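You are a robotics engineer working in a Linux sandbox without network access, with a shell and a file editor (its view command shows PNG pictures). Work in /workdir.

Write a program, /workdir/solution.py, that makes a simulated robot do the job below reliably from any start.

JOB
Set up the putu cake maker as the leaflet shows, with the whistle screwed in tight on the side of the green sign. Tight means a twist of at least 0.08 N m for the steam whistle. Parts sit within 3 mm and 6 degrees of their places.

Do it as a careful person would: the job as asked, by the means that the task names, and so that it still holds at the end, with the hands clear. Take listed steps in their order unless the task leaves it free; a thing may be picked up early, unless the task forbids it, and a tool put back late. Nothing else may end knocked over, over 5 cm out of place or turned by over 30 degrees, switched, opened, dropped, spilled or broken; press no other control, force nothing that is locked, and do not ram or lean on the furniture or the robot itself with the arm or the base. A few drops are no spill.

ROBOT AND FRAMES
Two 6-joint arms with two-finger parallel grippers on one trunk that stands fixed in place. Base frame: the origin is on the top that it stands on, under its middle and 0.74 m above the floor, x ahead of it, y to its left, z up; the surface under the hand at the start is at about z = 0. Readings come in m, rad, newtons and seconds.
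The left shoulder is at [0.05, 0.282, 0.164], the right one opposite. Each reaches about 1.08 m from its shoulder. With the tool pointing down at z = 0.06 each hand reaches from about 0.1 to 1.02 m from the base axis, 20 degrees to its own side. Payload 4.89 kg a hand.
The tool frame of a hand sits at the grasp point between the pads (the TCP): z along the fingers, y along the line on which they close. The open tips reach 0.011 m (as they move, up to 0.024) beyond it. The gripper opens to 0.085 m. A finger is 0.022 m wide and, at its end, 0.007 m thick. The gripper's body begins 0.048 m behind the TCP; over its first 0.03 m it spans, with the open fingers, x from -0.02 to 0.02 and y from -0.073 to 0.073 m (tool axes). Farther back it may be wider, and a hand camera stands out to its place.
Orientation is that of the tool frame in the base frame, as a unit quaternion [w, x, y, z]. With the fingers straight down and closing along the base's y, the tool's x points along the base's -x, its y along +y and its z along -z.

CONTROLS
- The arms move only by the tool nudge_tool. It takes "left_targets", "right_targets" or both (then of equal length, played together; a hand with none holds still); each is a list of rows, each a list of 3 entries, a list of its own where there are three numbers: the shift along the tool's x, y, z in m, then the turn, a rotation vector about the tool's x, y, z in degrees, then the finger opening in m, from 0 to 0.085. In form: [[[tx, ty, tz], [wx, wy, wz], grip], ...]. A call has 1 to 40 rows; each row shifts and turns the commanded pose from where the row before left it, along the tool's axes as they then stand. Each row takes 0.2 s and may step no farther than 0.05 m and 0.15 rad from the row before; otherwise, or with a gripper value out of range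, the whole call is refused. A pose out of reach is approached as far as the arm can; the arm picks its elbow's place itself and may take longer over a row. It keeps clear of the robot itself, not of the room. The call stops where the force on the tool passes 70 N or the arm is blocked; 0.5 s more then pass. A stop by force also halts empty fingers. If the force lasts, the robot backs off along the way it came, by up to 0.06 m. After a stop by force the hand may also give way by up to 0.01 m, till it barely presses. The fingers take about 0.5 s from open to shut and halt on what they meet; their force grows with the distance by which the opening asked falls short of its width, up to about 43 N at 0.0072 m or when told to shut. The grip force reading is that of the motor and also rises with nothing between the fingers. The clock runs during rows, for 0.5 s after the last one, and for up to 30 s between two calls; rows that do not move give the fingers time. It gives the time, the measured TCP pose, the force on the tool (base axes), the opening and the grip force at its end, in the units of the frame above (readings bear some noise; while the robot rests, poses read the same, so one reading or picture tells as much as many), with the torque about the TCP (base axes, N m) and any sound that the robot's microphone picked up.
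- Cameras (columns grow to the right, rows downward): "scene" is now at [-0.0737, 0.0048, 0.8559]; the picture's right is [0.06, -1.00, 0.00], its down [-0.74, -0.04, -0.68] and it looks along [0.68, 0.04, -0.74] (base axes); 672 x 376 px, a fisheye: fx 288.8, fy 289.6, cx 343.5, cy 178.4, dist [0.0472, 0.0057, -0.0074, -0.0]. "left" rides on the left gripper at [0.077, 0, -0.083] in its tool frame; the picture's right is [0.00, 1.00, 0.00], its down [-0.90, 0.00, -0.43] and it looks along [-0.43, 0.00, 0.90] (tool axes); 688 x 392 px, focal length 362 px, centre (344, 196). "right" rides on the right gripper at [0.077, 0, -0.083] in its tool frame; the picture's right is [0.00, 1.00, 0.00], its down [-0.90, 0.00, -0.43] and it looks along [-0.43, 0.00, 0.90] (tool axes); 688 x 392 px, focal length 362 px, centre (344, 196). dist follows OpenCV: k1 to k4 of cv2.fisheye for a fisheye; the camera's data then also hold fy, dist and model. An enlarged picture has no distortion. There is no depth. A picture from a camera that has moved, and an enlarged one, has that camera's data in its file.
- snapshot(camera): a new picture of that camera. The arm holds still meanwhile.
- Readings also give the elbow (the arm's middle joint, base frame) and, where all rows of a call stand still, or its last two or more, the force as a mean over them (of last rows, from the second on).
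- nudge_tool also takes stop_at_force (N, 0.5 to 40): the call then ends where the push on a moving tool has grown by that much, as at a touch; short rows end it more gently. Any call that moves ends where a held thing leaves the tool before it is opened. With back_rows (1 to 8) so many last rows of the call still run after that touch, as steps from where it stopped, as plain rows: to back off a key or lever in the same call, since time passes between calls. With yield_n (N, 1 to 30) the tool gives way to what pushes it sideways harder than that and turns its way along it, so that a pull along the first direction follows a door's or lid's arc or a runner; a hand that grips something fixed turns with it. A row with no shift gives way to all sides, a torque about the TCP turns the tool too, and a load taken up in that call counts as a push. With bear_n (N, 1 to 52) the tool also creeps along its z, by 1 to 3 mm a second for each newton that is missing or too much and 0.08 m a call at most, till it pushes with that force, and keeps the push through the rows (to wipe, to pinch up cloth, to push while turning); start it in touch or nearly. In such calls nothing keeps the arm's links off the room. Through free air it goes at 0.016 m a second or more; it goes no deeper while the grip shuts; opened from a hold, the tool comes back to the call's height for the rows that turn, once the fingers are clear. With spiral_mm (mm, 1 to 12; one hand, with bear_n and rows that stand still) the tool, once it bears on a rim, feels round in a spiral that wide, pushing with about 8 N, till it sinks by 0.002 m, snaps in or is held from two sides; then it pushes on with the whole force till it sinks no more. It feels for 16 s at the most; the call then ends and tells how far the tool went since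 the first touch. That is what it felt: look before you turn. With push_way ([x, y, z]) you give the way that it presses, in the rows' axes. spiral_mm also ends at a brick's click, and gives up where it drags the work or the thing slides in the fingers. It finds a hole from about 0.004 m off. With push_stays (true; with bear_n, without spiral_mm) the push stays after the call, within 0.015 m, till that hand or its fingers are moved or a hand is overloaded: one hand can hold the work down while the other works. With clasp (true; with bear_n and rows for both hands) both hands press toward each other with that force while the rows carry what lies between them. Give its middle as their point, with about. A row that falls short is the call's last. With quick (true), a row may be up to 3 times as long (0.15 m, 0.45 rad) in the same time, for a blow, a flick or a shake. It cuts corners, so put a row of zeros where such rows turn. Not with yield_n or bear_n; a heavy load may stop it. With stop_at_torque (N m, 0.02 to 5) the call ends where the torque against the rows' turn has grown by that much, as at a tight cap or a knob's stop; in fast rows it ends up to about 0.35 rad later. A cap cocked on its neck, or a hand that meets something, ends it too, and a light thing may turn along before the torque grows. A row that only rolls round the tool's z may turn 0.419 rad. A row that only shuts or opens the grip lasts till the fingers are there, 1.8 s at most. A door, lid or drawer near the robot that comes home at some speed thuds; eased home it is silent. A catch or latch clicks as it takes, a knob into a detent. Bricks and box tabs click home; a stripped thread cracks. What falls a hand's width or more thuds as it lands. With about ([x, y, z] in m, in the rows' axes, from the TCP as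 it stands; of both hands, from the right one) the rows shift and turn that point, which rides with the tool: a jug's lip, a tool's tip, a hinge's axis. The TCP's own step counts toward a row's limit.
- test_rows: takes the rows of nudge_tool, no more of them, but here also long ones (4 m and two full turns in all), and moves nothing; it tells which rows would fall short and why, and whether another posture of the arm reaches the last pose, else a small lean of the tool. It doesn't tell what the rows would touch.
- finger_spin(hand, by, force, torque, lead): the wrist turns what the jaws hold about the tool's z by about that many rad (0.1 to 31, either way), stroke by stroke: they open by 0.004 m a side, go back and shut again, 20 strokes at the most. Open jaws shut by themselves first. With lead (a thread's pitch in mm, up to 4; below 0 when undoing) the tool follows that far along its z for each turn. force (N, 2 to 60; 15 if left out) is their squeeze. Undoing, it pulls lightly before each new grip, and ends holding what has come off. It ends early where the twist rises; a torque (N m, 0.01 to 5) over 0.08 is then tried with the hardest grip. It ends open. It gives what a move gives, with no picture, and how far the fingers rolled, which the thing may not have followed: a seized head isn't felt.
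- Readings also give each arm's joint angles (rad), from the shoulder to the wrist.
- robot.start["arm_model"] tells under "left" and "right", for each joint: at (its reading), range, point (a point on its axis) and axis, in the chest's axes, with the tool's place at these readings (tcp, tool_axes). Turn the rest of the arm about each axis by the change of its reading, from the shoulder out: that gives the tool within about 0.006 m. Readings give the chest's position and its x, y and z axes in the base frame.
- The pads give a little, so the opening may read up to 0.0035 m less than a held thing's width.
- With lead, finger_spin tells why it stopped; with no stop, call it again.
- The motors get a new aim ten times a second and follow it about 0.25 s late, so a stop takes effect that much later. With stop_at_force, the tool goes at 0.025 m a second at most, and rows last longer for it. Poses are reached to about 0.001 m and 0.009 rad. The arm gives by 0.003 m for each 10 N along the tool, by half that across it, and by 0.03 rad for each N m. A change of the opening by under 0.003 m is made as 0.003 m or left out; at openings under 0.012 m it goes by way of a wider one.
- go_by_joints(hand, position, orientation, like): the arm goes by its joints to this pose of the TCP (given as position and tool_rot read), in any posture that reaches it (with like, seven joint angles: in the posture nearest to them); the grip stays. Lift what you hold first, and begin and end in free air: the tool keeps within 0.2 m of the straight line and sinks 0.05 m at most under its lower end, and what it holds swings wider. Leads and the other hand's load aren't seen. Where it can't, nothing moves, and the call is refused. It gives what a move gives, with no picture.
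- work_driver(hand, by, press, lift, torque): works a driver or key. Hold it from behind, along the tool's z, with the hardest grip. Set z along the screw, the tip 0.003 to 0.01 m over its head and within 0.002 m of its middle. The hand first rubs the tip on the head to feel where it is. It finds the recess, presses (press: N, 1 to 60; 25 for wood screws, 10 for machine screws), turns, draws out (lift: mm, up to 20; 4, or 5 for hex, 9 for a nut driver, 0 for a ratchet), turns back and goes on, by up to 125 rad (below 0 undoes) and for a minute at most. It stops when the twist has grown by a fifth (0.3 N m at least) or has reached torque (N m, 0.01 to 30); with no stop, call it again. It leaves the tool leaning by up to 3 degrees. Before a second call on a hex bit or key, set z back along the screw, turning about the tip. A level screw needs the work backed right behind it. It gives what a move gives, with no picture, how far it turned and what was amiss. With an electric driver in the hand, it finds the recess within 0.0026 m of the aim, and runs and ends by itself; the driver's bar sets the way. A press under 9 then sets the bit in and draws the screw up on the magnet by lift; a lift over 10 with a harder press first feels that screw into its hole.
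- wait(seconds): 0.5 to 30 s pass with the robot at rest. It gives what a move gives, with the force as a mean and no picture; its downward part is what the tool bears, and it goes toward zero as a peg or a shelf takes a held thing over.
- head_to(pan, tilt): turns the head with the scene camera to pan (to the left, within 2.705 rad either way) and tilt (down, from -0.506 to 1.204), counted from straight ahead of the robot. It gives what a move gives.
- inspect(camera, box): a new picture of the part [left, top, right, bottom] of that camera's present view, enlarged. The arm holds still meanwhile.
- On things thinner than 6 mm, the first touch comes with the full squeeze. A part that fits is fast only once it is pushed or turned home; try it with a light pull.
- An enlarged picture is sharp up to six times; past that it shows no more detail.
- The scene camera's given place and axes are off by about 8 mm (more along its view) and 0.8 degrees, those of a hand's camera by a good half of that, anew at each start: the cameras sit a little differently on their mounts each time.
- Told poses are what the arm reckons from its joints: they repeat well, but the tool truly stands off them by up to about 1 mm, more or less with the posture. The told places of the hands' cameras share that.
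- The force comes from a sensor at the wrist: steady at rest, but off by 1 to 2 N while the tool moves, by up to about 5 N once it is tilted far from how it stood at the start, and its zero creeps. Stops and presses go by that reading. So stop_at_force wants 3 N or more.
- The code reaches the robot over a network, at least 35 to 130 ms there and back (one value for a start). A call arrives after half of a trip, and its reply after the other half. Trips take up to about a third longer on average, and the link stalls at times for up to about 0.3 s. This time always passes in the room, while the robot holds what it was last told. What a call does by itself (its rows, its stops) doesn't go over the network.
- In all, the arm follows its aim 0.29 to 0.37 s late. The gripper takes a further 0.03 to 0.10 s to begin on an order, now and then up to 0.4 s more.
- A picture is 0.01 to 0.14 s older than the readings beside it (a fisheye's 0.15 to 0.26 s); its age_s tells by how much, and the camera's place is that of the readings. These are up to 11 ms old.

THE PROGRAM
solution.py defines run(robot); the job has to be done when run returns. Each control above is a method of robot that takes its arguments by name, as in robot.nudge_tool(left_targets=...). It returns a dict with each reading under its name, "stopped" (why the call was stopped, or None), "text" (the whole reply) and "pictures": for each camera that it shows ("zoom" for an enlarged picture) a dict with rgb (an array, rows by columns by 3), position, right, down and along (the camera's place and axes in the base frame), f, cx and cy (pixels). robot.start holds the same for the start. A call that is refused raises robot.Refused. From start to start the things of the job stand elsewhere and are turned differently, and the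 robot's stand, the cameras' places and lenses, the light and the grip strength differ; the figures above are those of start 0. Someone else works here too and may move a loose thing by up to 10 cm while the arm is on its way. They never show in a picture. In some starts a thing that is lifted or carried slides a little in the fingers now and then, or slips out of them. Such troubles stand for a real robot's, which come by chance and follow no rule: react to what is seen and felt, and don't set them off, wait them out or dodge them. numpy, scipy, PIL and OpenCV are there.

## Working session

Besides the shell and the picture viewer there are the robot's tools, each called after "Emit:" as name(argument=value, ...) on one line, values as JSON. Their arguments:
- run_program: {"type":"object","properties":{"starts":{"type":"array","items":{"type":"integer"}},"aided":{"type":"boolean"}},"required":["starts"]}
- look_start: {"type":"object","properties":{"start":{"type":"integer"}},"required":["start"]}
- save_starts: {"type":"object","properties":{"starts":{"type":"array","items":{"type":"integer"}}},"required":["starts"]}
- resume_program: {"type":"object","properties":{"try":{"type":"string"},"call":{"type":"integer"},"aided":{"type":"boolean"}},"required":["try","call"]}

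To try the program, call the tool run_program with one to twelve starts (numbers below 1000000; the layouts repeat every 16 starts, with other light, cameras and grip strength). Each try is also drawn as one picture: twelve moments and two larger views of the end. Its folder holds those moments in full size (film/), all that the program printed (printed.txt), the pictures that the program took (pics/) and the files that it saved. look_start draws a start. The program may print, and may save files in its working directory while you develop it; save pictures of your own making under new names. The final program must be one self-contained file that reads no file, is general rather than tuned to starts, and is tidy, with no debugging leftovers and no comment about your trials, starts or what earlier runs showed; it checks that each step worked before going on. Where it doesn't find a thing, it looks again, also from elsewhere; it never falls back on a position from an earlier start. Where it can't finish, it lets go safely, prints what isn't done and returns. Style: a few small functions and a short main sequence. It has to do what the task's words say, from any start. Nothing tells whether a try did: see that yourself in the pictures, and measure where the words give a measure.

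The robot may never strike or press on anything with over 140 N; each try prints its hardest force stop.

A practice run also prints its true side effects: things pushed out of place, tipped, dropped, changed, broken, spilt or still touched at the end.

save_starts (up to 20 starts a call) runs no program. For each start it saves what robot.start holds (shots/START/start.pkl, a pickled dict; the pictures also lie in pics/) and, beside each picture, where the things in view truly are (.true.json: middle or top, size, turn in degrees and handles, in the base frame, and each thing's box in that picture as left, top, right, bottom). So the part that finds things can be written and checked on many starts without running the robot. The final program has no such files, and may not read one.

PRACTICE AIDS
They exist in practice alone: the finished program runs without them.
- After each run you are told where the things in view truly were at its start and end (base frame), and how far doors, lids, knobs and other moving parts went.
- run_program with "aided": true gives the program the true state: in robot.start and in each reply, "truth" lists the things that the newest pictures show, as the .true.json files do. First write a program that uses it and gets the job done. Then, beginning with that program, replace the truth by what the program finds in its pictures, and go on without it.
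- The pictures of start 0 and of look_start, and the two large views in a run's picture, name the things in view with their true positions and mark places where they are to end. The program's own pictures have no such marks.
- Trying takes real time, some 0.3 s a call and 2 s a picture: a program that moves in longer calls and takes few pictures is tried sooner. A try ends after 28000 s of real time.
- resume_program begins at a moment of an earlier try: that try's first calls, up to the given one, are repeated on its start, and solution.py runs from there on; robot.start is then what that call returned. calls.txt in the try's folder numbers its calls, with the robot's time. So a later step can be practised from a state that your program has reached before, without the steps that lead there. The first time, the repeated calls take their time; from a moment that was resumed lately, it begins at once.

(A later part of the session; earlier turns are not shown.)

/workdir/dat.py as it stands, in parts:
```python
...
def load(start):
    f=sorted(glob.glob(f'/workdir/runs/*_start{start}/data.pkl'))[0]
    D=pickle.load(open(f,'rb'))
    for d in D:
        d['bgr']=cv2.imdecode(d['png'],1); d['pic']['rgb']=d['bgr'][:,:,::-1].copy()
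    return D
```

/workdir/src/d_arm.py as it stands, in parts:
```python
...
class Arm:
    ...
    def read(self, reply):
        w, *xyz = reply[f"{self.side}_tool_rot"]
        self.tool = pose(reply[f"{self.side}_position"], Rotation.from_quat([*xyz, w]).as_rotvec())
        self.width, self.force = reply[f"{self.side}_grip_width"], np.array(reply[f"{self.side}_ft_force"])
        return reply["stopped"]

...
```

```bash
cd /workdir && cat src/e_bench.py src/f_survey.py
```

```text
# ---------------------------------------------------------------- moving among things

def between(a, b, wide=0.04):
    """The gap between two things, as long as it isn't wide."""
    gaps = [wide]
    if norm(a.middle - b.middle) < a.shape.radius + b.shape.radius + wide:
        for skin, other in (a.skin, b), (b.skin, a):
            near = skin[norm(skin - other.middle, axis=1) < other.shape.radius + wide]
            gaps.append(other.distance(near).min(initial=wide))
    return min(gaps)


def clearance(arm, obstacles, opening, load, tool):
    """How far the arm stays clear with its tool at this pose; below zero where it can't be."""
    links, roll = arm.posture(tool)
    if links is None or abs(roll) > 2.75:
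        return -1
    burden, obstacles = arm.burden(tool, opening, load), obstacles + [MAST]
    gap = 5 * (min((t.distance(links.centres) - links.radii).min() for t in obstacles + burden[1:]) - 6 * MM)
    return gap if gap < 0 else min(gap, *(between(a, b) for a in burden for b in obstacles + [TABLE]))


class Bench:
    """The things on the table, as last seen, and the two arms among them."""
    ATTITUDES = np.array([pose(turn=tilt * DEG * way[:3, 0]) @ spin @ DOWN for tilt in (0, 25, 50)
                          for way in spins(8 if tilt else 1) for spin in spins(8)])

    def __init__(self, robot):
        self.arms = [Arm(robot, "left"), Arm(robot, "right")]
        self.things, self.maker, self.filled = [], None, []

    def all(self, *shapes):
        return [thing for thing in self.things if thing.shape in shapes]

    def other(self, arm):
        return self.arms[arm is self.arms[0]]

    def without(self, thing):
        return [other for other in self.things if other is not thing]

    def obstacles(self, arm, but=None):
        """What the arm has to keep clear of once the other arm is at home."""
        other = self.other(arm)
        return self.without(but) + other.body(other.home)

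    def routes(self, arm, goal):
        """Ways to the goal, in legs: up, across and down."""
        low = [min(t.skin[:, 2].min() for t in arm.burden(T, arm.opening, arm.load)) for T in (arm.tool, goal)]
        direct = [0] if norm((goal - arm.tool)[:2, 3]) < 0.03 else []
        for hub, height in product((None, 0.3, 0.45), direct + [0.11, 0.15, 0.2, 0.25, 0.31]):
            first, last = (shifted(T, max(height - z, 0) * Z) for T, z in zip((arm.tool, goal), low))
            via = [shifted(DOWN, [hub, (first[1, 3] + last[1, 3]) / 2, max(first[2, 3], last[2, 3])])] if hub else []
            yield [(arm.tool, first), (first, *via, last), (last, goal)]

    def travel(self, arm, goal):
        """Takes the arm to the goal by the first route that is clear. The other arm makes way."""
        other = self.other(arm)
        if goal is not arm.home:
            self.park(other)
        gap = partial(clearance, arm, self.things + other.body(other.tool), max(arm.width, arm.opening), arm.load)
        needs = min(gap(arm.tool), 15 * MM) - 3 * MM, 20 * MM, max(min(gap(goal), 15 * MM) - 3 * MM, MM)
        for route in self.routes(arm, goal):
            legs = [arm.glide(*leg) for leg in route]
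            if all(gap(T) > (need if len(leg) > 1 else min(needs)) for leg, need in zip(legs, needs) for T in leg):
                path = [T for leg in legs for T in leg + leg[-1:] * (len(leg) > 1)]
                if arm.reaches(path):
                    return arm.follow(path)
        raise Trouble(f"the {arm.side} arm has no clear way")

    def park(self, arm):
        if apart(arm.tool, arm.home)[0] > 0.02:
            self.travel(arm, arm.home)

    def face(self, point, distance, side=Z):
        """Brings a camera to look at the point from about that side. Returns its arm."""
        options, costs = list(product(self.arms, self.ATTITUDES)), []
        for k, (arm, attitude) in enumerate(options):
            camera = attitude @ arm.mount
            tool = shifted(attitude, point - carried(camera, distance * Z))
            options[k] = arm, tool
            costs.append(3 * angle(-camera[:3, 2], side) + 0.4 * apart(tool, DOWN)[1] + arm.strain(tool) + bool(arm.load))

        def surcharge(k):
            arm, tool = options[k]
            covers = self.things + arm.burden(tool, arm.width, arm.load)[1:] + [MAST]
            eye = (tool @ arm.mount)[:3, 3]
            hidden = any(t.hides(eye, point[None] + 0.04 * unit(eye - point))[0] for t in covers)
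            return np.inf if hidden or clearance(arm, self.obstacles(arm), OPEN, arm.load, tool) < 0.03 else 0

        for k, _ in islice(by_cost(costs, surcharge), 6):
            with suppress(Trouble):
                self.travel(*options[k])
                return options[k][0]
        raise Trouble("no camera gets a view")

    def picture(self, arm, about=None, size=None):
        other = self.other(arm)
        return arm.picture(about, size).among(other.body(other.tool))


# ---------------------------------------------------------------- finding things

FOUND = 0.33
SPOTS = np.insert([(0.2, -0.15), (0.38, 0.22), (0.38, -0.4), (0.42, -0.1), (0.2, 0.2), (0.22, -0.42), (0.55, -0.4),
                   (0.4, 0.45), (0.1, -0.05), (0.4, -0.62)], 2, 0, 1)
# How high a large thing's origin is, how it may be turned (degrees), and its range in x and in y.
WHERE = {BOARD: (0, range(-105, -74), (0.2, 0.5), (-0.4, 0.2)), LEAFLET: (0, range(-110, -69, 2), (0.5, 0.8), (-0.5, 0.5)),
         LID: (0.024, range(0, 180, 4), (0.05, 0.65), (-0.55, 0.4)), BOILER: (0.087, range(0, 180, 4), (0.05, 0.6), (-0.55, 0.4))}


def find_large(bench, views, shape, height, yaws, xs, ys):
    """Finds a large thing that stands about level. Adds views from elsewhere as long as it doesn't show."""
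    middle, give = [np.mean(xs), np.mean(ys), height], np.array([1, 1, 1 if height else 0.01])
    guesses = [Thing(shape, pose(middle, yaw * DEG * Z)) for yaw in yaws]
    shifts = grid(np.arange(*xs, 8 * MM), np.arange(*ys, 8 * MM), [height]) - middle
    for spot in SPOTS[:7]:
        if len(views) > 2:
            thing = search([view.besides(bench.things) for view in views], guesses, shifts, 8 * MM,
                           12 * MM * give, 0.05 * give[[2, 2, 0]], 8)
            if thing.score > 0.4:
                return thing
        views.append(bench.picture(bench.face(spot, 0.55)))
    raise Trouble(f"the {shape.name} isn't in sight")


def turn_to_hole(views, lid):
    """Gives the lid the one of its two turns that has the whistle's hole where the pictures show a dark spot."""
    def darkness(turn):
        rim, middle = (carried(turn, ring(radius, 0, 0, WHISTLE_HOLE)[0]) for radius in (9, 2))
        return sum(np.log((np.median(view.colours(rim)) + 8) / (np.median(view.colours(middle)) + 8))
                   for view in views if view.shows(rim).all())
    lid.pose = max(lid.pose @ spins(2), key=darkness)


def turn_to_sign(bench, boiler):
    """Looks at the boiler's long walls till the green sign shows, and fits its pose closely on the way."""
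    wall, views = grid(np.arange(-75, 76, 3), [-55], np.arange(-52, -20, 2)) * MM, []
    for slope in (0.6, 0.6, 1.0, 1.0):
        sign = carried(boiler.pose, wall)
        arm = bench.face(sign.mean(0) + 0.03 * Z, 0.35, Z - slope * boiler.pose[:3, 1])
        views.append(bench.picture(arm).among(bench.without(boiler)))
        boiler.pose = refine(views, boiler, 4 * MM, 5 * MM, 0.03).pose
        sign = carried(boiler.pose, wall)
        red, green, blue = views[-1].colours(sign).T
        if np.mean((green > 1.15 * np.maximum(red, blue) + 3) & views[-1].among([boiler]).shows(sign)) > 0.2:
            return
        boiler.pose = boiler.pose @ pose(turn=np.pi * Z)
    raise Trouble("the green sign isn't in sight")


def scan(bench, spot, side=Z):
    """Looks down at a spot and brings up to date which small parts lie around it."""
    arm = bench.face(spot, 0.48, side)
    whole, tried = bench.picture(arm), []
    for part in bench.all(*PARTS):
        view = whole.among(bench.without(part))
        if view.outline(part)[2] > 0.7 and refine([view], part, 2 * MM, 2 * MM, 0.05).score < 0.3:
            bench.things.remove(part)
    while len(tried) < 16:
        fresh = [place for place in whole.besides(bench.things).strange_places()
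                 if norm((place - spot)[:2]) < 0.3 and all(norm(place - old) > 0.025 for old in tried)]
        if not fresh:
            return
        tried.append(fresh[0])
        view = bench.picture(arm, fresh[0] + 0.02 * unit(whole.eye - fresh[0]), 0.14)
        part = identify(view.besides(bench.things), fresh[0])
        if part.score > 0.25 and all(between(part, old) > -4 * MM for old in bench.all(*PARTS)):
            bench.things.append(part)


def survey(bench):
    """Finds everything on the table."""
    views = [bench.picture(arm) for arm in bench.arms]
    for shape, where in WHERE.items():
        bench.things.append(find_large(bench, views, shape, *where))
    board, _, lid, bench.maker = bench.things
    turn_to_hole(views, lid)
    for x in (0.28, 0, -0.28):
        scan(bench, carried(board.pose, [x, 0.03, 0]))
    turn_to_sign(bench, bench.maker)


def recheck(bench, view, thing, reach=15 * MM):
    """Fits the thing's pose anew. Returns whether the thing is still about there."""
    view = view.among(bench.without(thing))
    step = max(2 * MM, thing.shape.radius / 60)
    fit = search([view], [thing], around(reach, step), step, 4 * MM, 0.1 if thing.shape in PARTS else 0.02, 2)
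    if thing.shape in PARTS and fit.score < 0.5:
        place = view.on_level(view.pixels(thing.middle), thing.skin[:, 2].min())
        fit = best([polish(view, fit), identify(view, place, [thing.shape], 0.03)])
    if fit.score > FOUND:
        thing.pose, thing.score = fit.pose, fit.score
    return fit.score > FOUND
```

```bash
cd /workdir && cat src/g_plan.py src/h_steps.py src/y_run.py src/z_debug.py dev.py sl.py
```

```text
# ---------------------------------------------------------------- planning

@dataclass(eq=False)
class Seat:
    """Where a part belongs: its place on a thing, how deep it goes in and how far short of that it may be let go."""
    shape: Shape
    place: np.ndarray
    depth: float
    short: float
    on: Thing
    turns: np.ndarray

    @property
    def poses(self):
        return self.on.pose @ pose(self.place) @ self.turns


@dataclass(eq=False)
class Grasp:
    """The tool's pose in a part's frame, and the part's width there."""
    pose: np.ndarray
    width: float
    cost: float = 0.0


# How high up a part is gripped, how wide it is there, and how far the tips may reach past that point (mm).
GRIPS = {LID: [(14, 22, 10)], WHISTLE: [(47, 19, 14)], NOZZLE: [(33.75, 45, 11)],
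         STRAINER: [(11, 27, 5.5), (1, 37, 7)], MOULD: [(45, 38, 18), (15, 38, 18)]}
BACK, ROOM = pose(-0.08 * Z), 14 * MM


@lru_cache(maxsize=None)
def grasps(shape):
    """All ways to grip a round part across its axis."""
    found = []
    for (height, width, bite), less, slant in product(GRIPS[shape], (0, 2.5, 6, 10), range(-165, 181, 15)):
        G = pose(height * MM * Z, slant * DEG * Y) @ DOWN @ pose(((bite - less) * MM - tip(width * MM)) * Z)
        if bite - less >= 3 and between(Thing(hand((width + 2) * MM), G), Thing(shape, pose())) > 0.6 * MM:
            found += [Grasp(spin @ G, width * MM, 2 * less / bite) for spin in spins(24)]
    return found


def awkwardness(arm, tools):
    """A cost for each pose of the tool: for its lean, its turn and its reach."""
    tilt = np.arccos(np.clip(-tools[:, 2, 2], -1, 1))
    cost = 0.5 * tilt + 1.5 * tilt ** 2 + 0.1 * (1 + tools[:, 0, 0]) + arm.strain(tools)
    return np.where(tilt < 64 * DEG, cost, np.inf)


class Planner:
    """Weighs up grasps and ways to put a part down, as things stand now."""

    def __init__(self, bench, part=None):
        self.bench, self.known = bench, {}
        self.obstacles = {arm: bench.obstacles(arm, part) for arm in bench.arms}

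    def risk(self, arm, tool, opening):
        """A cost for how near the arm comes to things at this pose and on its ways to and from it."""
        key = arm, opening, (tool.round(4) + 0).tobytes()
            gap = partial(clearance, arm, self.obstacles[arm], opening, None)
            ways = [tool @ BACK] + [shifted(tool, height * Z) for height in (0.012, 0.04, 0.1)]
            least = min(map(gap, ways)) if gap(tool) > 0.8 * MM else 0
            self.known[key] = max(12 * MM / least - 1, 0) if least > 2 * MM else np.inf

    def way(self, arm, grasp, seat):
        """The number of the best of the seat's poses for a part held like this, and its cost."""
        tools = pose(seat.short * Z) @ seat.poses @ grasp.pose
        ways = by_cost(awkwardness(arm, tools), lambda k: self.risk(arm, tools[k], grasp.width + 8 * MM))
        return next(ways, (None, np.inf))

    def grasp(self, part, seat):
        """The arm and the grasp that best take the part to the seat, if any does."""
        choices = grasps(part.shape)
        tools = part.pose @ np.array([grasp.pose for grasp in choices])
        upright = (-seat.poses[:, 2] @ inverse(part.pose) @ tools[:, :, 2].T).max(0)
        extra = [grasp.cost for grasp in choices] + np.where(upright > np.cos(64 * DEG), 2 * (1 - upright), np.inf)
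        options = list(product(self.bench.arms, range(len(choices))))

        def surcharge(k):
            arm, n = options[k]
            risk = self.risk(arm, tools[n], choices[n].width + ROOM)
            return risk + self.way(arm, choices[n], seat)[1] if risk < np.inf else risk

        costs = np.concatenate([awkwardness(arm, tools) + extra for arm in self.bench.arms])
        for k, _ in by_cost(costs, surcharge):
            return options[k][0], choices[options[k][1]]
        return None


def resting_places(bench, part):
    """Free places on the board where the part can be stood, or laid more upright than it is."""
    board, = bench.all(BOARD)
    spots = grid(np.arange(-380, 381, 20), np.arange(-120, 121, 20), [12]) * MM
    above = carried(board.pose, spots) + 0.04 * Z
    others = [t for t in bench.without(part) if t is not board] + [Thing(Shape("stands", BOARD.solids[1:]), board.pose)]
    room = np.min([thing.distance(above) for thing in others], 0)
    merit = np.minimum(room, 0.1) - 0.1 * np.abs(above[:, 0] - 0.38) - 0.05 * norm(above - part.middle, axis=1)
    for tilt in [0] + [t for t in RESTS[part.shape] if t < angle(part.axis, Z) / DEG - 20]:
        lying = pose(turn=tilt * DEG * Y) @ pose(-part.shape.middle)
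        lying = shifted(lying, -Thing(part.shape, lying).skin[:, 2].min() * Z)
        turns = (spins(12 if tilt else 1)[:, None] @ lying @ spins(24)).reshape(-1, 4, 4)
        yield Seat(part.shape, spots[merit.argmax()], 0, 3 * MM, board, turns)


# ---------------------------------------------------------------- taking and placing

def reach_for(bench, part, choose):
    """Brings open fingers around the part, looking at it anew on the way. Returns the arm and its grasp."""
    for _ in range(4):
        arm, grasp = choose()
        arm.opening, expected = grasp.width + ROOM, part.pose
        bench.travel(arm, part.pose @ grasp.pose @ BACK)
        if not recheck(bench, bench.picture(arm, part.middle, 2 * part.shape.radius + 0.05), part):
            bench.things.remove(part)
            raise Trouble(f"the {part.shape.name} is no longer where it was")
        goal = part.pose @ grasp.pose
        near = np.all(np.less(apart(part.pose, expected), (12 * MM, 8 * DEG)))
        if near and Planner(bench, part).risk(arm, goal, arm.opening) < np.inf:
            arm.move(goal @ pose(-0.045 * Z))
            if arm.feel(goal, 0.005, 5):
                arm.move(goal @ BACK)
                raise Trouble(f"the fingers met something on the way to the {part.shape.name}")
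            return arm, grasp
    raise Trouble(f"the {part.shape.name} doesn't look the same twice")


def take(bench, part, seat):
    """Picks up the part so that it can go to the seat. Returns the arm."""
    def choose():
        if plan := Planner(bench, part).grasp(part, seat):
            return plan
        raise Trouble(f"there is no way to grip the {part.shape.name}")

    arm, grasp = reach_for(bench, part, choose)
    arm.set_fingers(0)
    if abs(arm.width - grasp.width) > 4 * MM:
        let_go(arm, grasp.width + ROOM)
        raise Trouble(f"the fingers missed the {part.shape.name}")
    bench.things.remove(part)
    arm.load, arm.grip = Thing(part.shape, inverse(arm.tool) @ part.pose), arm.width
    arm.move(shifted(arm.tool, 0.05 * Z), 0.015)
    return arm


def let_go(arm, opening):
    arm.set_fingers(opening)
    arm.load = None
    arm.move(arm.tool @ BACK, 0.02)


def check_load(arm, view):
    """Fits the load's pose in the fingers anew, as it may have slid."""
    view.covers = [cover for cover in view.covers if cover.shape is not arm.load.shape]
    held, steps = arm.burden(arm.tool, 0, arm.load)[1], np.arange(-16, 17, 1.5) * MM
    guesses = [Thing(held.shape, turned(held.pose, a * DEG * arm.tool[:3, 1], arm.tool[:3, 3])) for a in (0, -9, 9)]
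    fit = search([view], guesses, grid(steps, [0], steps) @ arm.tool[:3, :3].T, 1.5 * MM, 3 * MM, 0.05, 3)
    if fit.score < FOUND:
        raise Trouble(f"the {held.shape.name} doesn't show in the fingers")
    arm.load.pose = inverse(arm.tool) @ fit.pose


def put(bench, arm, seat):
    """Lowers the load into the seat and lets go once it is deep enough. Returns the part."""
    for _ in range(4):
        k, _ = Planner(bench).way(arm, Grasp(inverse(arm.load.pose), arm.grip), seat)
        if k is None:
            break

        def above(height):
            return seat.poses[k] @ inverse(arm.load.pose) + np.outer([*seat.on.axis, 0], [0, 0, 0, height])

        bench.travel(arm, above(seat.depth + (0.08 if seat.shape is LID else 0.035)))
        view = bench.picture(arm, carried(seat.poses[k], 0.03 * Z), 2 * seat.shape.radius + 0.09)
        if seat.depth and not recheck(bench, view, seat.on):
            raise Trouble(f"the {seat.on.shape.name} is no longer where it was")
        check_load(arm, view)
        if Planner(bench).risk(arm, above(seat.short), arm.grip) == np.inf:
            continue
        arm.move(above(seat.depth + 5 * MM), 0.015)
        arm.feel(above(-1.5 * MM), 0.001, 4)
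        part = Thing(seat.shape, arm.tool @ arm.load.pose)
        if (part.pose - seat.poses[k])[:3, 3] @ seat.on.axis < seat.short:
            let_go(arm, arm.grip + 8 * MM)
            bench.things.append(part)
            return part
        arm.move(above(seat.depth + 0.02), 0.015)
    raise Trouble(f"the {seat.shape.name} doesn't go in")


def sits(bench, arm, part, seat):
    """Looks whether the part sits in its seat."""
    if not recheck(bench, bench.picture(arm, part.middle, 2 * part.shape.radius + 0.05), part, 8 * MM):
        return False
    off, turn = apart(seat.poses, part.pose)
    return ((off < 3 * MM) & (turn < 10 * DEG)).any()


def run(robot):
    bench = Bench(robot)
    for arm in bench.arms:
        arm.move(shifted(arm.tool, (arm.home[2, 3] - 0.08 - arm.tool[2, 3]) * Z))
    for arm in bench.arms:
        bench.park(arm)
        print('calibrate', arm.calibrate())
    overview(bench)
    for t in bench.things: print(show(t))
    board = bench.the(BOARD)
    rng = np.random.default_rng(0)
    for x in (-0.28, 0, 0.28):
        spot = carried(board.pose, [x, 0.03, 0])
        arm = bench.face(spot, 0.5)
        bench.picture(arm)
        for t in list(TRUTH[0]):
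            if any(s.name in t['name'] for s in PARTS) and abs(t['centre'][1] - spot[1]) < 0.2:
                bench.picture(arm, np.array(t['centre']) + rng.uniform(-.015, .015, 3) * [1, 1, 0], 0.13)


# ================================================================ development only
import pickle, time
LOG = []
def show(t):
    return "%s %s tilt %.0f yaw %.1f score %.2f" % (t.shape.name, (t.middle * 1e3).round(1), angle(t.axis, Z) / DEG, heading(t.pose[:3, 0]) / DEG, t.score)
def pack(t):
    return (t.shape.name, t.pose, t.score)
_picture = Bench.picture
def picture(self, arm, about=None, size=None):
    v = _picture(self, arm, about, size)
    o = self.other(arm)
    LOG.append(dict(png=cv2.imencode('.png', v.rgb[:, :, ::-1])[1], camera=v.camera, f=v.f, centre=v.centre, side=arm.side, tool=arm.tool, width=arm.width,
                    load=pack(arm.load) if arm.load else None, other=(o.tool, o.width), about=about, size=size, things=[pack(t) for t in self.things], fits=[], call=CALLS[0], truth=TRUTH[0]))
    return v
Bench.picture = picture
_search = search
def search(*a, **k):
    t = _search(*a, **k)
    if LOG: LOG[-1]['fits'].append(pack(t))
    return t
_identify = identify
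def identify(view, place):
    t = _identify(view, place); LOG[-1]['fits'] = [pack(t)]
    print('  pic', len(LOG) - 1, 'identify', (place * 1e3).round(), '->', show(t))
    return t
CALLS = [0]; TRUTH = [None]
class Spy:
    def __init__(s, robot): s.r = robot; s.start = robot.start; s.Refused = robot.Refused; s.t = 0
    def __getattr__(s, name):
        def call(**k):
            r = getattr(s.r, name)(**k); CALLS[0] += 1; s.t = r.get('t', s.t); TRUTH[0] = r.get('truth')
            if name == 'test_rows' and 'every row is in reach' not in r['text']: print('  test_rows:', r['text'][:300])
            if r.get('stopped'):
                side = k.get('hand') or ('left' if 'left_targets' in k else 'right')
                print('  call', CALLS[0], name, 'stopped:', r['stopped'], r[side + '_ft_force'], r[side + '_ft_torque'])
            for key in r:
                if 'sound' in key and r[key]: print('  call', CALLS[0], key, r[key])
            return r
        return call
_run = run
def run(robot):
    t0 = time.time(); c0 = time.process_time(); spy = Spy(robot)
    try:
        _run(spy)
    finally:
        print('real %.0f s, cpu %.0f s, sim %.0f s, calls %d, pictures %d' % (time.time() - t0, time.process_time() - c0, spy.t, CALLS[0], len(LOG)))
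        pickle.dump(LOG, open('log.pkl', 'wb'))
import glob,pickle,time
for _f in sorted(glob.glob('/workdir/src/[a-y]*.py')): exec(compile(open(_f).read(),_f,'exec'))
from dat import load
from mont import mont
exec(open('/workdir/draw.py').read())
MOUNT0=np.eye(4); _a=unit([-0.431,0,0.902]); MOUNT0[:3,:3]=np.c_[Y,np.cross(_a,Y),_a]; MOUNT0[:3,3]=[0.077,0,-0.083]
def told(p): return pose(p['position'],turn_of(np.c_[p['right'],p['down'],p['along']]))
BA=pickle.load(open('/workdir/ba.pkl','rb')); TM=pickle.load(open('/workdir/tm.pkl','rb'))
class Fake:
    Refused=RuntimeError
    def __init__(s,start): s.start=pickle.load(open(f'/workdir/shots/{start}/start.pkl','rb'))
FAKE=Fake(0)
def dview(s,d):
    a=Arm(FAKE,d['side']); a.tool=told(d['pic'])@inverse(TM[s,d['side']]); a.width=d['w']; p=d['pic']
    covers=[Thing(Shape("fingers",a.body(a.tool)[0].shape.solids[:6]),a.tool)]+a.body(a.tool)[1:]
    return View(p['rgb'],a.tool@MOUNT0@BA[s,d['side']],p['f'],(p['cx']-.5,p['cy']-.5),covers)
def truthpose(t):
    if 'lid' in t['name']: return Thing(LID,pose(np.array(t['centre'])-[0,0,0.0045],Z*t['yaw']*DEG))
    if t['name']=='putu boiler': return Thing(BOILER,pose(np.array(t['centre'])+[0,0,0.0375],Z*t['yaw']*DEG))
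    if 'board' in t['name']: return Thing(BOARD,pose(np.array(t['centre'])*[1,1,0],Z*t['yaw']*DEG))
    if 'leaflet' in t['name']: return Thing(LEAFLET,pose(np.array(t['centre'])*[1,1,0],Z*t['yaw']*DEG))
    for s in PARTS:
        if s.name in t['name']: return Thing(s,pose(np.array(t['centre'])-s.middle))
SH={s.name:s for s in (LID,BOILER,BOARD,LEAFLET)+PARTS}
def unpack(p): return Thing(SH[p[0]],p[1],p[2])
def logview(e):
    a=Arm(FAKE,e['side']); a.tool=e['tool']; a.width=e['width']; a.load=unpack(e['load']) if e['load'] else None
    o=Arm(FAKE,'left' if e['side']=='right' else 'right'); o.tool,o.width=e['other']
    whole,*rest=a.body(a.tool)
    covers=[Thing(Shape("fingers",whole.shape.solids[:6]),a.tool)]+rest+o.body(o.tool)
    return View(cv2.imdecode(e['png'],1)[:,:,::-1].copy(),e['camera'],e['f'],e['centre'],covers)
def getlog(run): return pickle.load(open(glob.glob(f'/workdir/runs/{run}*/log.pkl')[0],'rb'))
# sl.py RUN cols scale idx... : show logged pictures with their fits (and known things with -t)
import sys
from dev import *
args=[a for a in sys.argv[1:] if a[0]!='-' or a[1].isdigit()]
L=getlog(args[0]); idx=[]
for a in args[3:]: idx+= list(range(*map(int,a.split(':')))) if ':' in a else [int(a)]
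ims=[]
for i in idx:
    e=L[i]; v=logview(e); v.covers=v.covers[:1]
    im=draw(v,[] if '-n' in sys.argv else [unpack(p) for p in e['fits']+(e['things'] if '-t' in sys.argv else [])],1); cv2.putText(im,'%d %s c%d'%(i,e['side'],e['call']),(5,22),0,.8,(0,255,255),2); ims.append(im)
mont('v/a.png',ims,int(args[1]),float(args[2]))
```

```bash
cd /workdir && cat t2.py draw.py mont.py && ls runs | tail -20 && ls shots/0 shots/0/pics && python3 -c "
import json
for s in range(16):
    d=json.load(open(f'shots/{s}/pics/000_scene.true.json')) if False else None
"; ls shots/0/pics/*.true.json; python3 - <<'E'
import json,glob
f=glob.glob('/workdir/shots/0/pics/*scene*.true.json')[0]
print(open(f).read()[:2500])
E
```

```text
from dev import *
import json
def truth(s):
    out={}
    for f in glob.glob(f'shots/{s}/pics/*.true.json'):
        j=json.load(open(f)); j=j if isinstance(j,list) else j.get('things',j)
        for t in j: out[t['name'],tuple(np.round(t['centre'],3))]=t
    return list(out.values())
if __name__=='__main__':
    print(truth(0)[0]); print(truth(13)[5])
    ims=[]
    for s in range(16):
        im=np.full((330,520,3),255,np.uint8); P=lambda p:(int(230-p[1]*370),int(310-p[0]*370))
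        for t in truth(s):
            th=truthpose(t)
            if th is None: print(s,t['name'],t['centre']); continue
            h=cv2.convexHull(np.array([P(p) for p in th.skin]))
            col={'nozzle':(120,120,120),'strainer':(0,160,255),'mould':(0,200,200),'whistle':(0,0,255),'lid':(255,0,255),'boiler':(0,150,0),'board':(255,100,0),'leaflet':(0,0,0)}[th.shape.name]
            cv2.polylines(im,[h],True,col,1)
            if th.shape is BOILER: cv2.circle(im,P(carried(th.pose,[0,-.055,0])),4,col,-1)
            if th.shape is BOARD: 
                for b in BOARD.solids[1:]: cv2.polylines(im,[cv2.convexHull(np.array([P(p) for p in carried(th.pose,b.skin)]))],True,col,1)
        for y in (-.42,.42): cv2.circle(im,P((0.06,y)),int(.07*370),(0,0,0),1); cv2.circle(im,P((0.06,y)),int(.218*370),(200,200,200),1)
        cv2.putText(im,str(s),(5,20),0,.7,(0,0,0),2); ims.append(im)
    mont('v/layouts.png',ims,4)
def draw(view,things,s=1,crop=None,im=None,text=True):
    im=cv2.resize(view.rgb[:,:,::-1],None,fx=s,fy=s,interpolation=cv2.INTER_CUBIC) if im is None else im
    for t in things:
        if t.shape.edges:
            pts,_,_=view.outline(t)
            for u in (view.pixels(pts)+0.5)*s-0.5: cv2.circle(im,tuple(np.round(u*16).astype(int)),16 if s>1.5 else 10,(0,0,255),-1,cv2.LINE_AA,4)
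        else:
            for u in (view.pixels(t.skin)+0.5)*s-0.5: cv2.circle(im,tuple(np.round(np.clip(u,-1e4,1e4)).astype(int)),0,(0,255,0),-1)
        u=np.clip(view.pixels(t.middle)*s,-1e4,1e4)
        if text: cv2.putText(im,'%s%.2f/%d'%(t.shape.name[0],t.score,angle(t.axis,Z)/DEG),(int(u[0])-20,int(u[1])-18),0,0.4,(255,0,255),1)
    if crop is not None:
        u=(view.pixels(crop[0])*s).astype(int); h=int(crop[1]*view.scale(crop[0])*s); im=cv2.resize(cv2.getRectSubPix(im,(2*h,2*h),(float(u[0]),float(u[1]))),(crop[2],)*2,interpolation=cv2.INTER_AREA)
    return im
import sys, cv2, numpy as np
def mont(out, files, cols, scale=1.0, rot=False):
    ims=[cv2.imread(f) if isinstance(f,str) else f for f in files]
    if rot: ims=[cv2.rotate(i,cv2.ROTATE_180) for i in ims]
    ims=[cv2.resize(i,None,fx=scale,fy=scale,interpolation=cv2.INTER_AREA if scale<1 else cv2.INTER_CUBIC) for i in ims]
    h=max(i.shape[0] for i in ims); w=max(i.shape[1] for i in ims)
    rows=(len(ims)+cols-1)//cols
    M=np.zeros((rows*h,cols*w,3),np.uint8)
    for k,i in enumerate(ims):
        M[k//cols*h:k//cols*h+i.shape[0],k%cols*w:k%cols*w+i.shape[1]]=i
        if isinstance(files[k],str):
            cv2.putText(M,'/'.join(files[k].split('/')[-3::2]),(k%cols*w+3,k//cols*h+12),0,0.4,(0,255,255),1)
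    cv2.imwrite(out,M)
if __name__=='__main__':
    mont(sys.argv[1], sys.argv[4:], int(sys.argv[2]), float(sys.argv[3]))
013_start2
013_start3
013_start4
013_start5
013_start6
014_start6
015_start0
016_start0
017_start17
017_start18
017_start19
017_start20
017_start23
017_start24
017_start25
017_start28
017_start29
017_start30
017_start31
017_start32
shots/0:
pics
start.pkl

shots/0/pics:
000_left.json
000_left.png
000_left.true.json
000_right.json
000_right.png
000_right.true.json
000_scene.json
000_scene.png
000_scene.true.json
shots/0/pics/000_left.true.json
shots/0/pics/000_right.true.json
shots/0/pics/000_scene.true.json
{"time_s": 0.0, "things": [{"name": "putu boiler", "centre": [0.212, -0.15, 0.05], "size": [0.306, 0.11, 0.075], "yaw": -81.0, "tilt": 0, "foot_top_z": [0.012, 0.087], "box": [344, 265, 451, 321]}, {"name": "boiler lid", "centre": [0.533, -0.195, 0.028], "size": [0.274, 0.114, 0.035], "yaw": 169.0, "tilt": 5, "foot_top_z": [-0.001, 0.058], "box": [381, 183, 419, 247]}, {"name": "steam nozzle", "centre": [0.225, 0.22, 0.032], "size": [0.045, 0.045, 0.039], "yaw": 123.0, "tilt": 0, "foot_top_z": [0.012, 0.051], "box": [264, 274, 280, 291]}, {"name": "brass strainer", "centre": [0.171, 0.08, 0.02], "size": [0.037, 0.037, 0.022], "yaw": 179.0, "tilt": 39, "foot_top_z": [0.0, 0.04], "box": [311, 300, 323, 312]}, {"name": "putu bamboo mould", "centre": [0.217, -0.458, 0.042], "size": [0.037, 0.037, 0.06], "yaw": 60.0, "tilt": 0, "foot_top_z": [0.012, 0.072], "box": [480, 282, 501, 301]}, {"name": "steam nozzle", "centre": [0.31, 0.075, 0.034], "size": [0.045, 0.045, 0.039], "yaw": -90.0, "tilt": 0, "foot_top_z": [0.014, 0.053], "box": [314, 253, 330, 269]}, {"name": "brass strainer", "centre": [0.441, 0.01, 0.023], "size": [0.037, 0.037, 0.022], "yaw": 136.0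, "tilt": 0, "foot_top_z": [0.012, 0.034], "box": [340, 226, 350, 237]}, {"name": "putu bamboo mould", "centre": [0.338, -0.379, 0.042], "size": [0.037, 0.037, 0.06], "yaw": 151.0, "tilt": 0, "foot_top_z": [0.012, 0.072], "box": [453, 248, 470, 268]}, {"name": "steam nozzle", "centre": [0.381, 0.116, 0.032], "size": [0.045, 0.045, 0.039], "yaw": -113.0, "tilt": 0, "foot_top_z": [0.012, 0.051], "box": [304, 233, 319, 247]}, {"name": "brass strainer", "centre": [0.448, 0.142, 0.023], "size": [0.037, 0.037, 0.022], "yaw": -84.0, "tilt": 0, "foot_top_z": [0.012, 0.034], "box": [301, 222, 313, 232]}, {"name": "putu bamboo mould", "centre": [0.327, -0.495, 0.042], "size": [0.037, 0.037, 0.06], "yaw": 39.0, "tilt": 0, "foot_top_z": [0.012, 0.072], "box": [484, 250, 503, 270]}, {"name": "steam nozzle", "centre": [0.359, 0.232, 0.032], "size": [0.045, 0.045, 0.039], "yaw": -22.0, "tilt": 0, "foot_top_z": [0.012, 0.051], "box": [268, 236, 282, 251]}, {"name": "brass strainer", "centre": [0.457, 0.247, 0.023], "size": [0.037, 0.037, 0.022], "yaw": -89.0, "tilt": 0, "foot_top_z": [0.012, 0.034], "box": [273, 218, 283, 228]}, {"name": "putu bamboo mould", "centre": [0.498, -0.402, 0.042], "size": [0.037, 0.037, 0.06], "yaw": -146.0, "tilt": 0, "foot_top_z": [0.012, 0.072], "box": [453, 209, 468, 228]}, {"name": "steam whi
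```

View /workdir/start0/pics/000_scene.png

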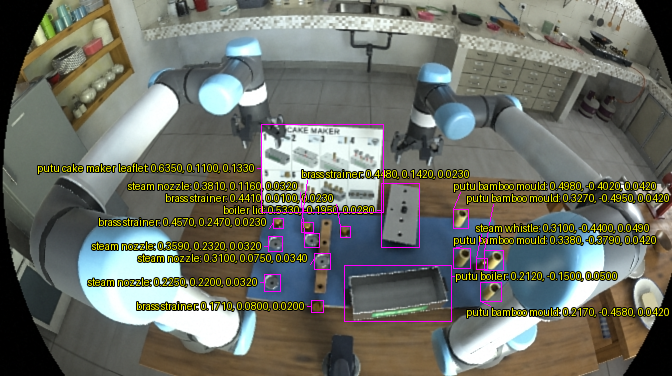

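```bash
cd /workdir && OMP_NUM_THREADS=1 python3 t2.py | head -5; grep -n "" runs/016_start0/printed.txt | head -60
```

```text
{'name': 'putu boiler', 'centre': [0.212, -0.15, 0.05], 'size': [0.306, 0.11, 0.075], 'yaw': -81.0, 'tilt': 0, 'foot_top_z': [0.012, 0.087]}
{'name': 'brass strainer', 'centre': [0.49, 0.267, 0.023], 'size': [0.037, 0.037, 0.022], 'yaw': -15.0, 'tilt': 0, 'foot_top_z': [0.012, 0.034], 'box': [168, 141, 206, 176]}
1:calibrate True
2:calibrate True
3:leaflet [640.8 112.1 128.4] tilt 1 yaw -89.6 score 0.79
4:boiler [ 212.8 -149.    47.3] tilt 1 yaw 99.0 score 0.59
5:lid [ 534.4 -192.7   26.5] tilt 4 yaw 169.4 score 0.64
6:board [ 349.8 -128.4   13.6] tilt 0 yaw -89.7 score 0.74
7:  pic 3 identify [453. 241.  32.] -> strainer [456.8 248.5  23.2] tilt 0 yaw -0.0 score 0.66
8:  pic 4 identify [450. 152.  32.] -> strainer [447.8 143.5   4.7] tilt 179 yaw 180.0 score 0.75
9:  pic 5 identify [445. 137.  32.] -> strainer [448.  143.5   3.8] tilt 179 yaw -179.9 score 0.77
10:  pic 6 identify [379. 113.  33.] -> nozzle [381.5 117.4  31.3] tilt 1 yaw -0.0 score 0.79
11:  pic 7 identify [219. 219.  32.] -> strainer [227.2 219.3  48.5] tilt 176 yaw -179.8 score 0.60
12:  pic 8 identify [190.  85.  32.] -> strainer [170.6  80.5  18.8] tilt 39 yaw 179.9 score 0.59
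13:  pic 9 identify [365. 238.  33.] -> nozzle [359.1 233.6  30.8] tilt 3 yaw -0.0 score 0.65
14:  pic 10 identify [313.  69.  32.] -> strainer [311.2  79.3  56.4] tilt 179 yaw 179.9 score 0.82
15:  pic 11 identify [356. 107.  33.] -> nozzle [381.5 117.5  31.5] tilt 1 yaw -0.0 score 0.79
16:  pic 12 identify [385.  79.  32.] -> nozzle [383.3 112.6  33.8] tilt 17 yaw 112.6 score 0.51
17:  pic 13 identify [461.  83.  32.] -> mould [441.3  81.   31. ] tilt 91 yaw 0.2 score 0.30
18:  pic 14 identify [439.  19.  32.] -> strainer [440.9  11.6  23.5] tilt 0 yaw 0.0 score 0.59
19:  pic 15 identify [234.  81.  32.] -> strainer [256.4  82.5  30.7] tilt 79 yaw -90.0 score 0.38
20:  pic 16 identify [511. 295.  31.] -> nozzle [505.5 287.   30.9] tilt 66 yaw -0.1 score 0.32
21:  pic 18 identify [ 516. -440.   29.] -> mould [ 500.6 -402.    44.4] tilt 1 yaw 0.0 score 0.43
22:  pic 19 identify [ 210. -492.   28.] -> mould [ 217.6 -460.9   37.4] tilt 1 yaw -0.0 score 0.71
23:  pic 20 identify [ 335. -396.   30.] -> mould [ 340.5 -378.8   40.2] tilt 1 yaw 0.0 score 0.74
24:  pic 21 identify [ 327. -465.   29.] -> whistle [ 311.5 -443.6   43. ] tilt 1 yaw 0.0 score 0.65
25:  pic 22 identify [ 324. -520.   28.] -> mould [ 328.9 -496.4   34.7] tilt 4 yaw -0.0 score 0.72
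26:  pic 23 identify [386.  75.  31.] -> mould [361.2  74.6  20.2] tilt 92 yaw -179.4 score 0.32
27:  pic 24 identify [446. 143.  30.] -> strainer [449.3 144.   22.4] tilt 0 yaw -0.0 score 0.60
28:  pic 25 identify [229.  73.  31.] -> mould [252.8  71.4  25.1] tilt 93 yaw -0.5 score 0.36
29:  pic 26 identify [ 480. -376.   30.] -> mould [ 500.4 -401.7   33.3] tilt 1 yaw 0.0 score 0.50
30:  pic 27 identify [ 238. -439.   29.] -> mould [ 217.9 -460.1   29.3] tilt 1 yaw -0.0 score 0.59
31:  pic 28 identify [275.  86.  31.] -> nozzle [303.4  82.1  31.1] tilt 32 yaw -22.7 score 0.38
32:  pic 29 identify [274.  65.  31.] -> nozzle [303.4  82.3  31.2] tilt 33 yaw -22.6 score 0.40
33:  pic 30 identify [226. 206.  29.] -> nozzle [225.3 221.6  30.1] tilt 0 yaw -0.0 score 0.64
34:  pic 31 identify [ 509. -110.   32.] -> strainer [524.6 -86.6  29.6] tilt 68 yaw 0.1 score 0.37
35:  pic 33 identify [ 276. -566.   32.] -> strainer [ 281.1 -563.    31.8] tilt 73 yaw -90.0 score 0.36
36:  pic 34 identify [ 198. -552.   31.] -> strainer [ 209.4 -565.5   31.6] tilt 73 yaw -90.0 score 0.31
37:  pic 35 identify [ 509. -550.   31.] -> mould [ 485.  -572.6   31.6] tilt 91 yaw 0.2 score 0.42
38:  pic 36 identify [ 175. -464.   32.] -> strainer [ 200.6 -459.8   32.1] tilt 3 yaw -0.0 score 0.29
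39:  pic 37 identify [ 216. -567.   31.] -> strainer [ 239.3 -565.7   30.7] tilt 73 yaw -90.0 score 0.32
40:  pic 38 identify [ 555. -275.   30.] -> mould [ 546.8 -260.    32.7] tilt 89 yaw -157.1 score 0.31
41:  pic 39 identify [ 455. -566.   32.] -> strainer [ 470.2 -563.2   28.5] tilt 73 yaw -89.9 score 0.42
42:  pic 40 identify [ 345. -567.   32.] -> strainer [ 356.9 -564.3   33.3] tilt 73 yaw -90.0 score 0.31
43:  pic 41 identify [ 378. -567.   32.] -> strainer [ 384.5 -564.4   32.6] tilt 73 yaw -90.0 score 0.32
44:  pic 42 identify [ 140. -334.   31.] -> mould [ 167.7 -308.4   30.2] tilt 90 yaw 91.2 score 0.22
45:  pic 43 identify [ 501. -129.   44.] -> mould [ 526.9 -118.7   44.5] tilt 90 yaw -90.1 score 0.58
46:  pic 44 identify [ 140. -490.   31.] -> whistle [ 163.4 -463.8   31.6] tilt 90 yaw -10.5 score 0.11
47:  pic 45 identify [ 501. -262.   31.] -> strainer [ 522.8 -239.    30.3] tilt 78 yaw 112.1 score 0.42
48:  pic 46 identify [ 338. -451.   33.] -> whistle [ 307.8 -440.7   28.3] tilt 5 yaw 0.1 score 0.45
49:['board', 'boiler', 'leaflet', 'lid', 'mould', 'mould', 'mould', 'mould', 'mould', 'mould', 'nozzle', 'nozzle', 'nozzle', 'nozzle', 'nozzle', 'strainer', 'strainer', 'strainer', 'strainer', 'strainer', 'strainer', 'strainer', 'strainer', 'whistle']
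50:real 202 s, cpu 64 s, sim 73 s, calls 67, pictures 47
```

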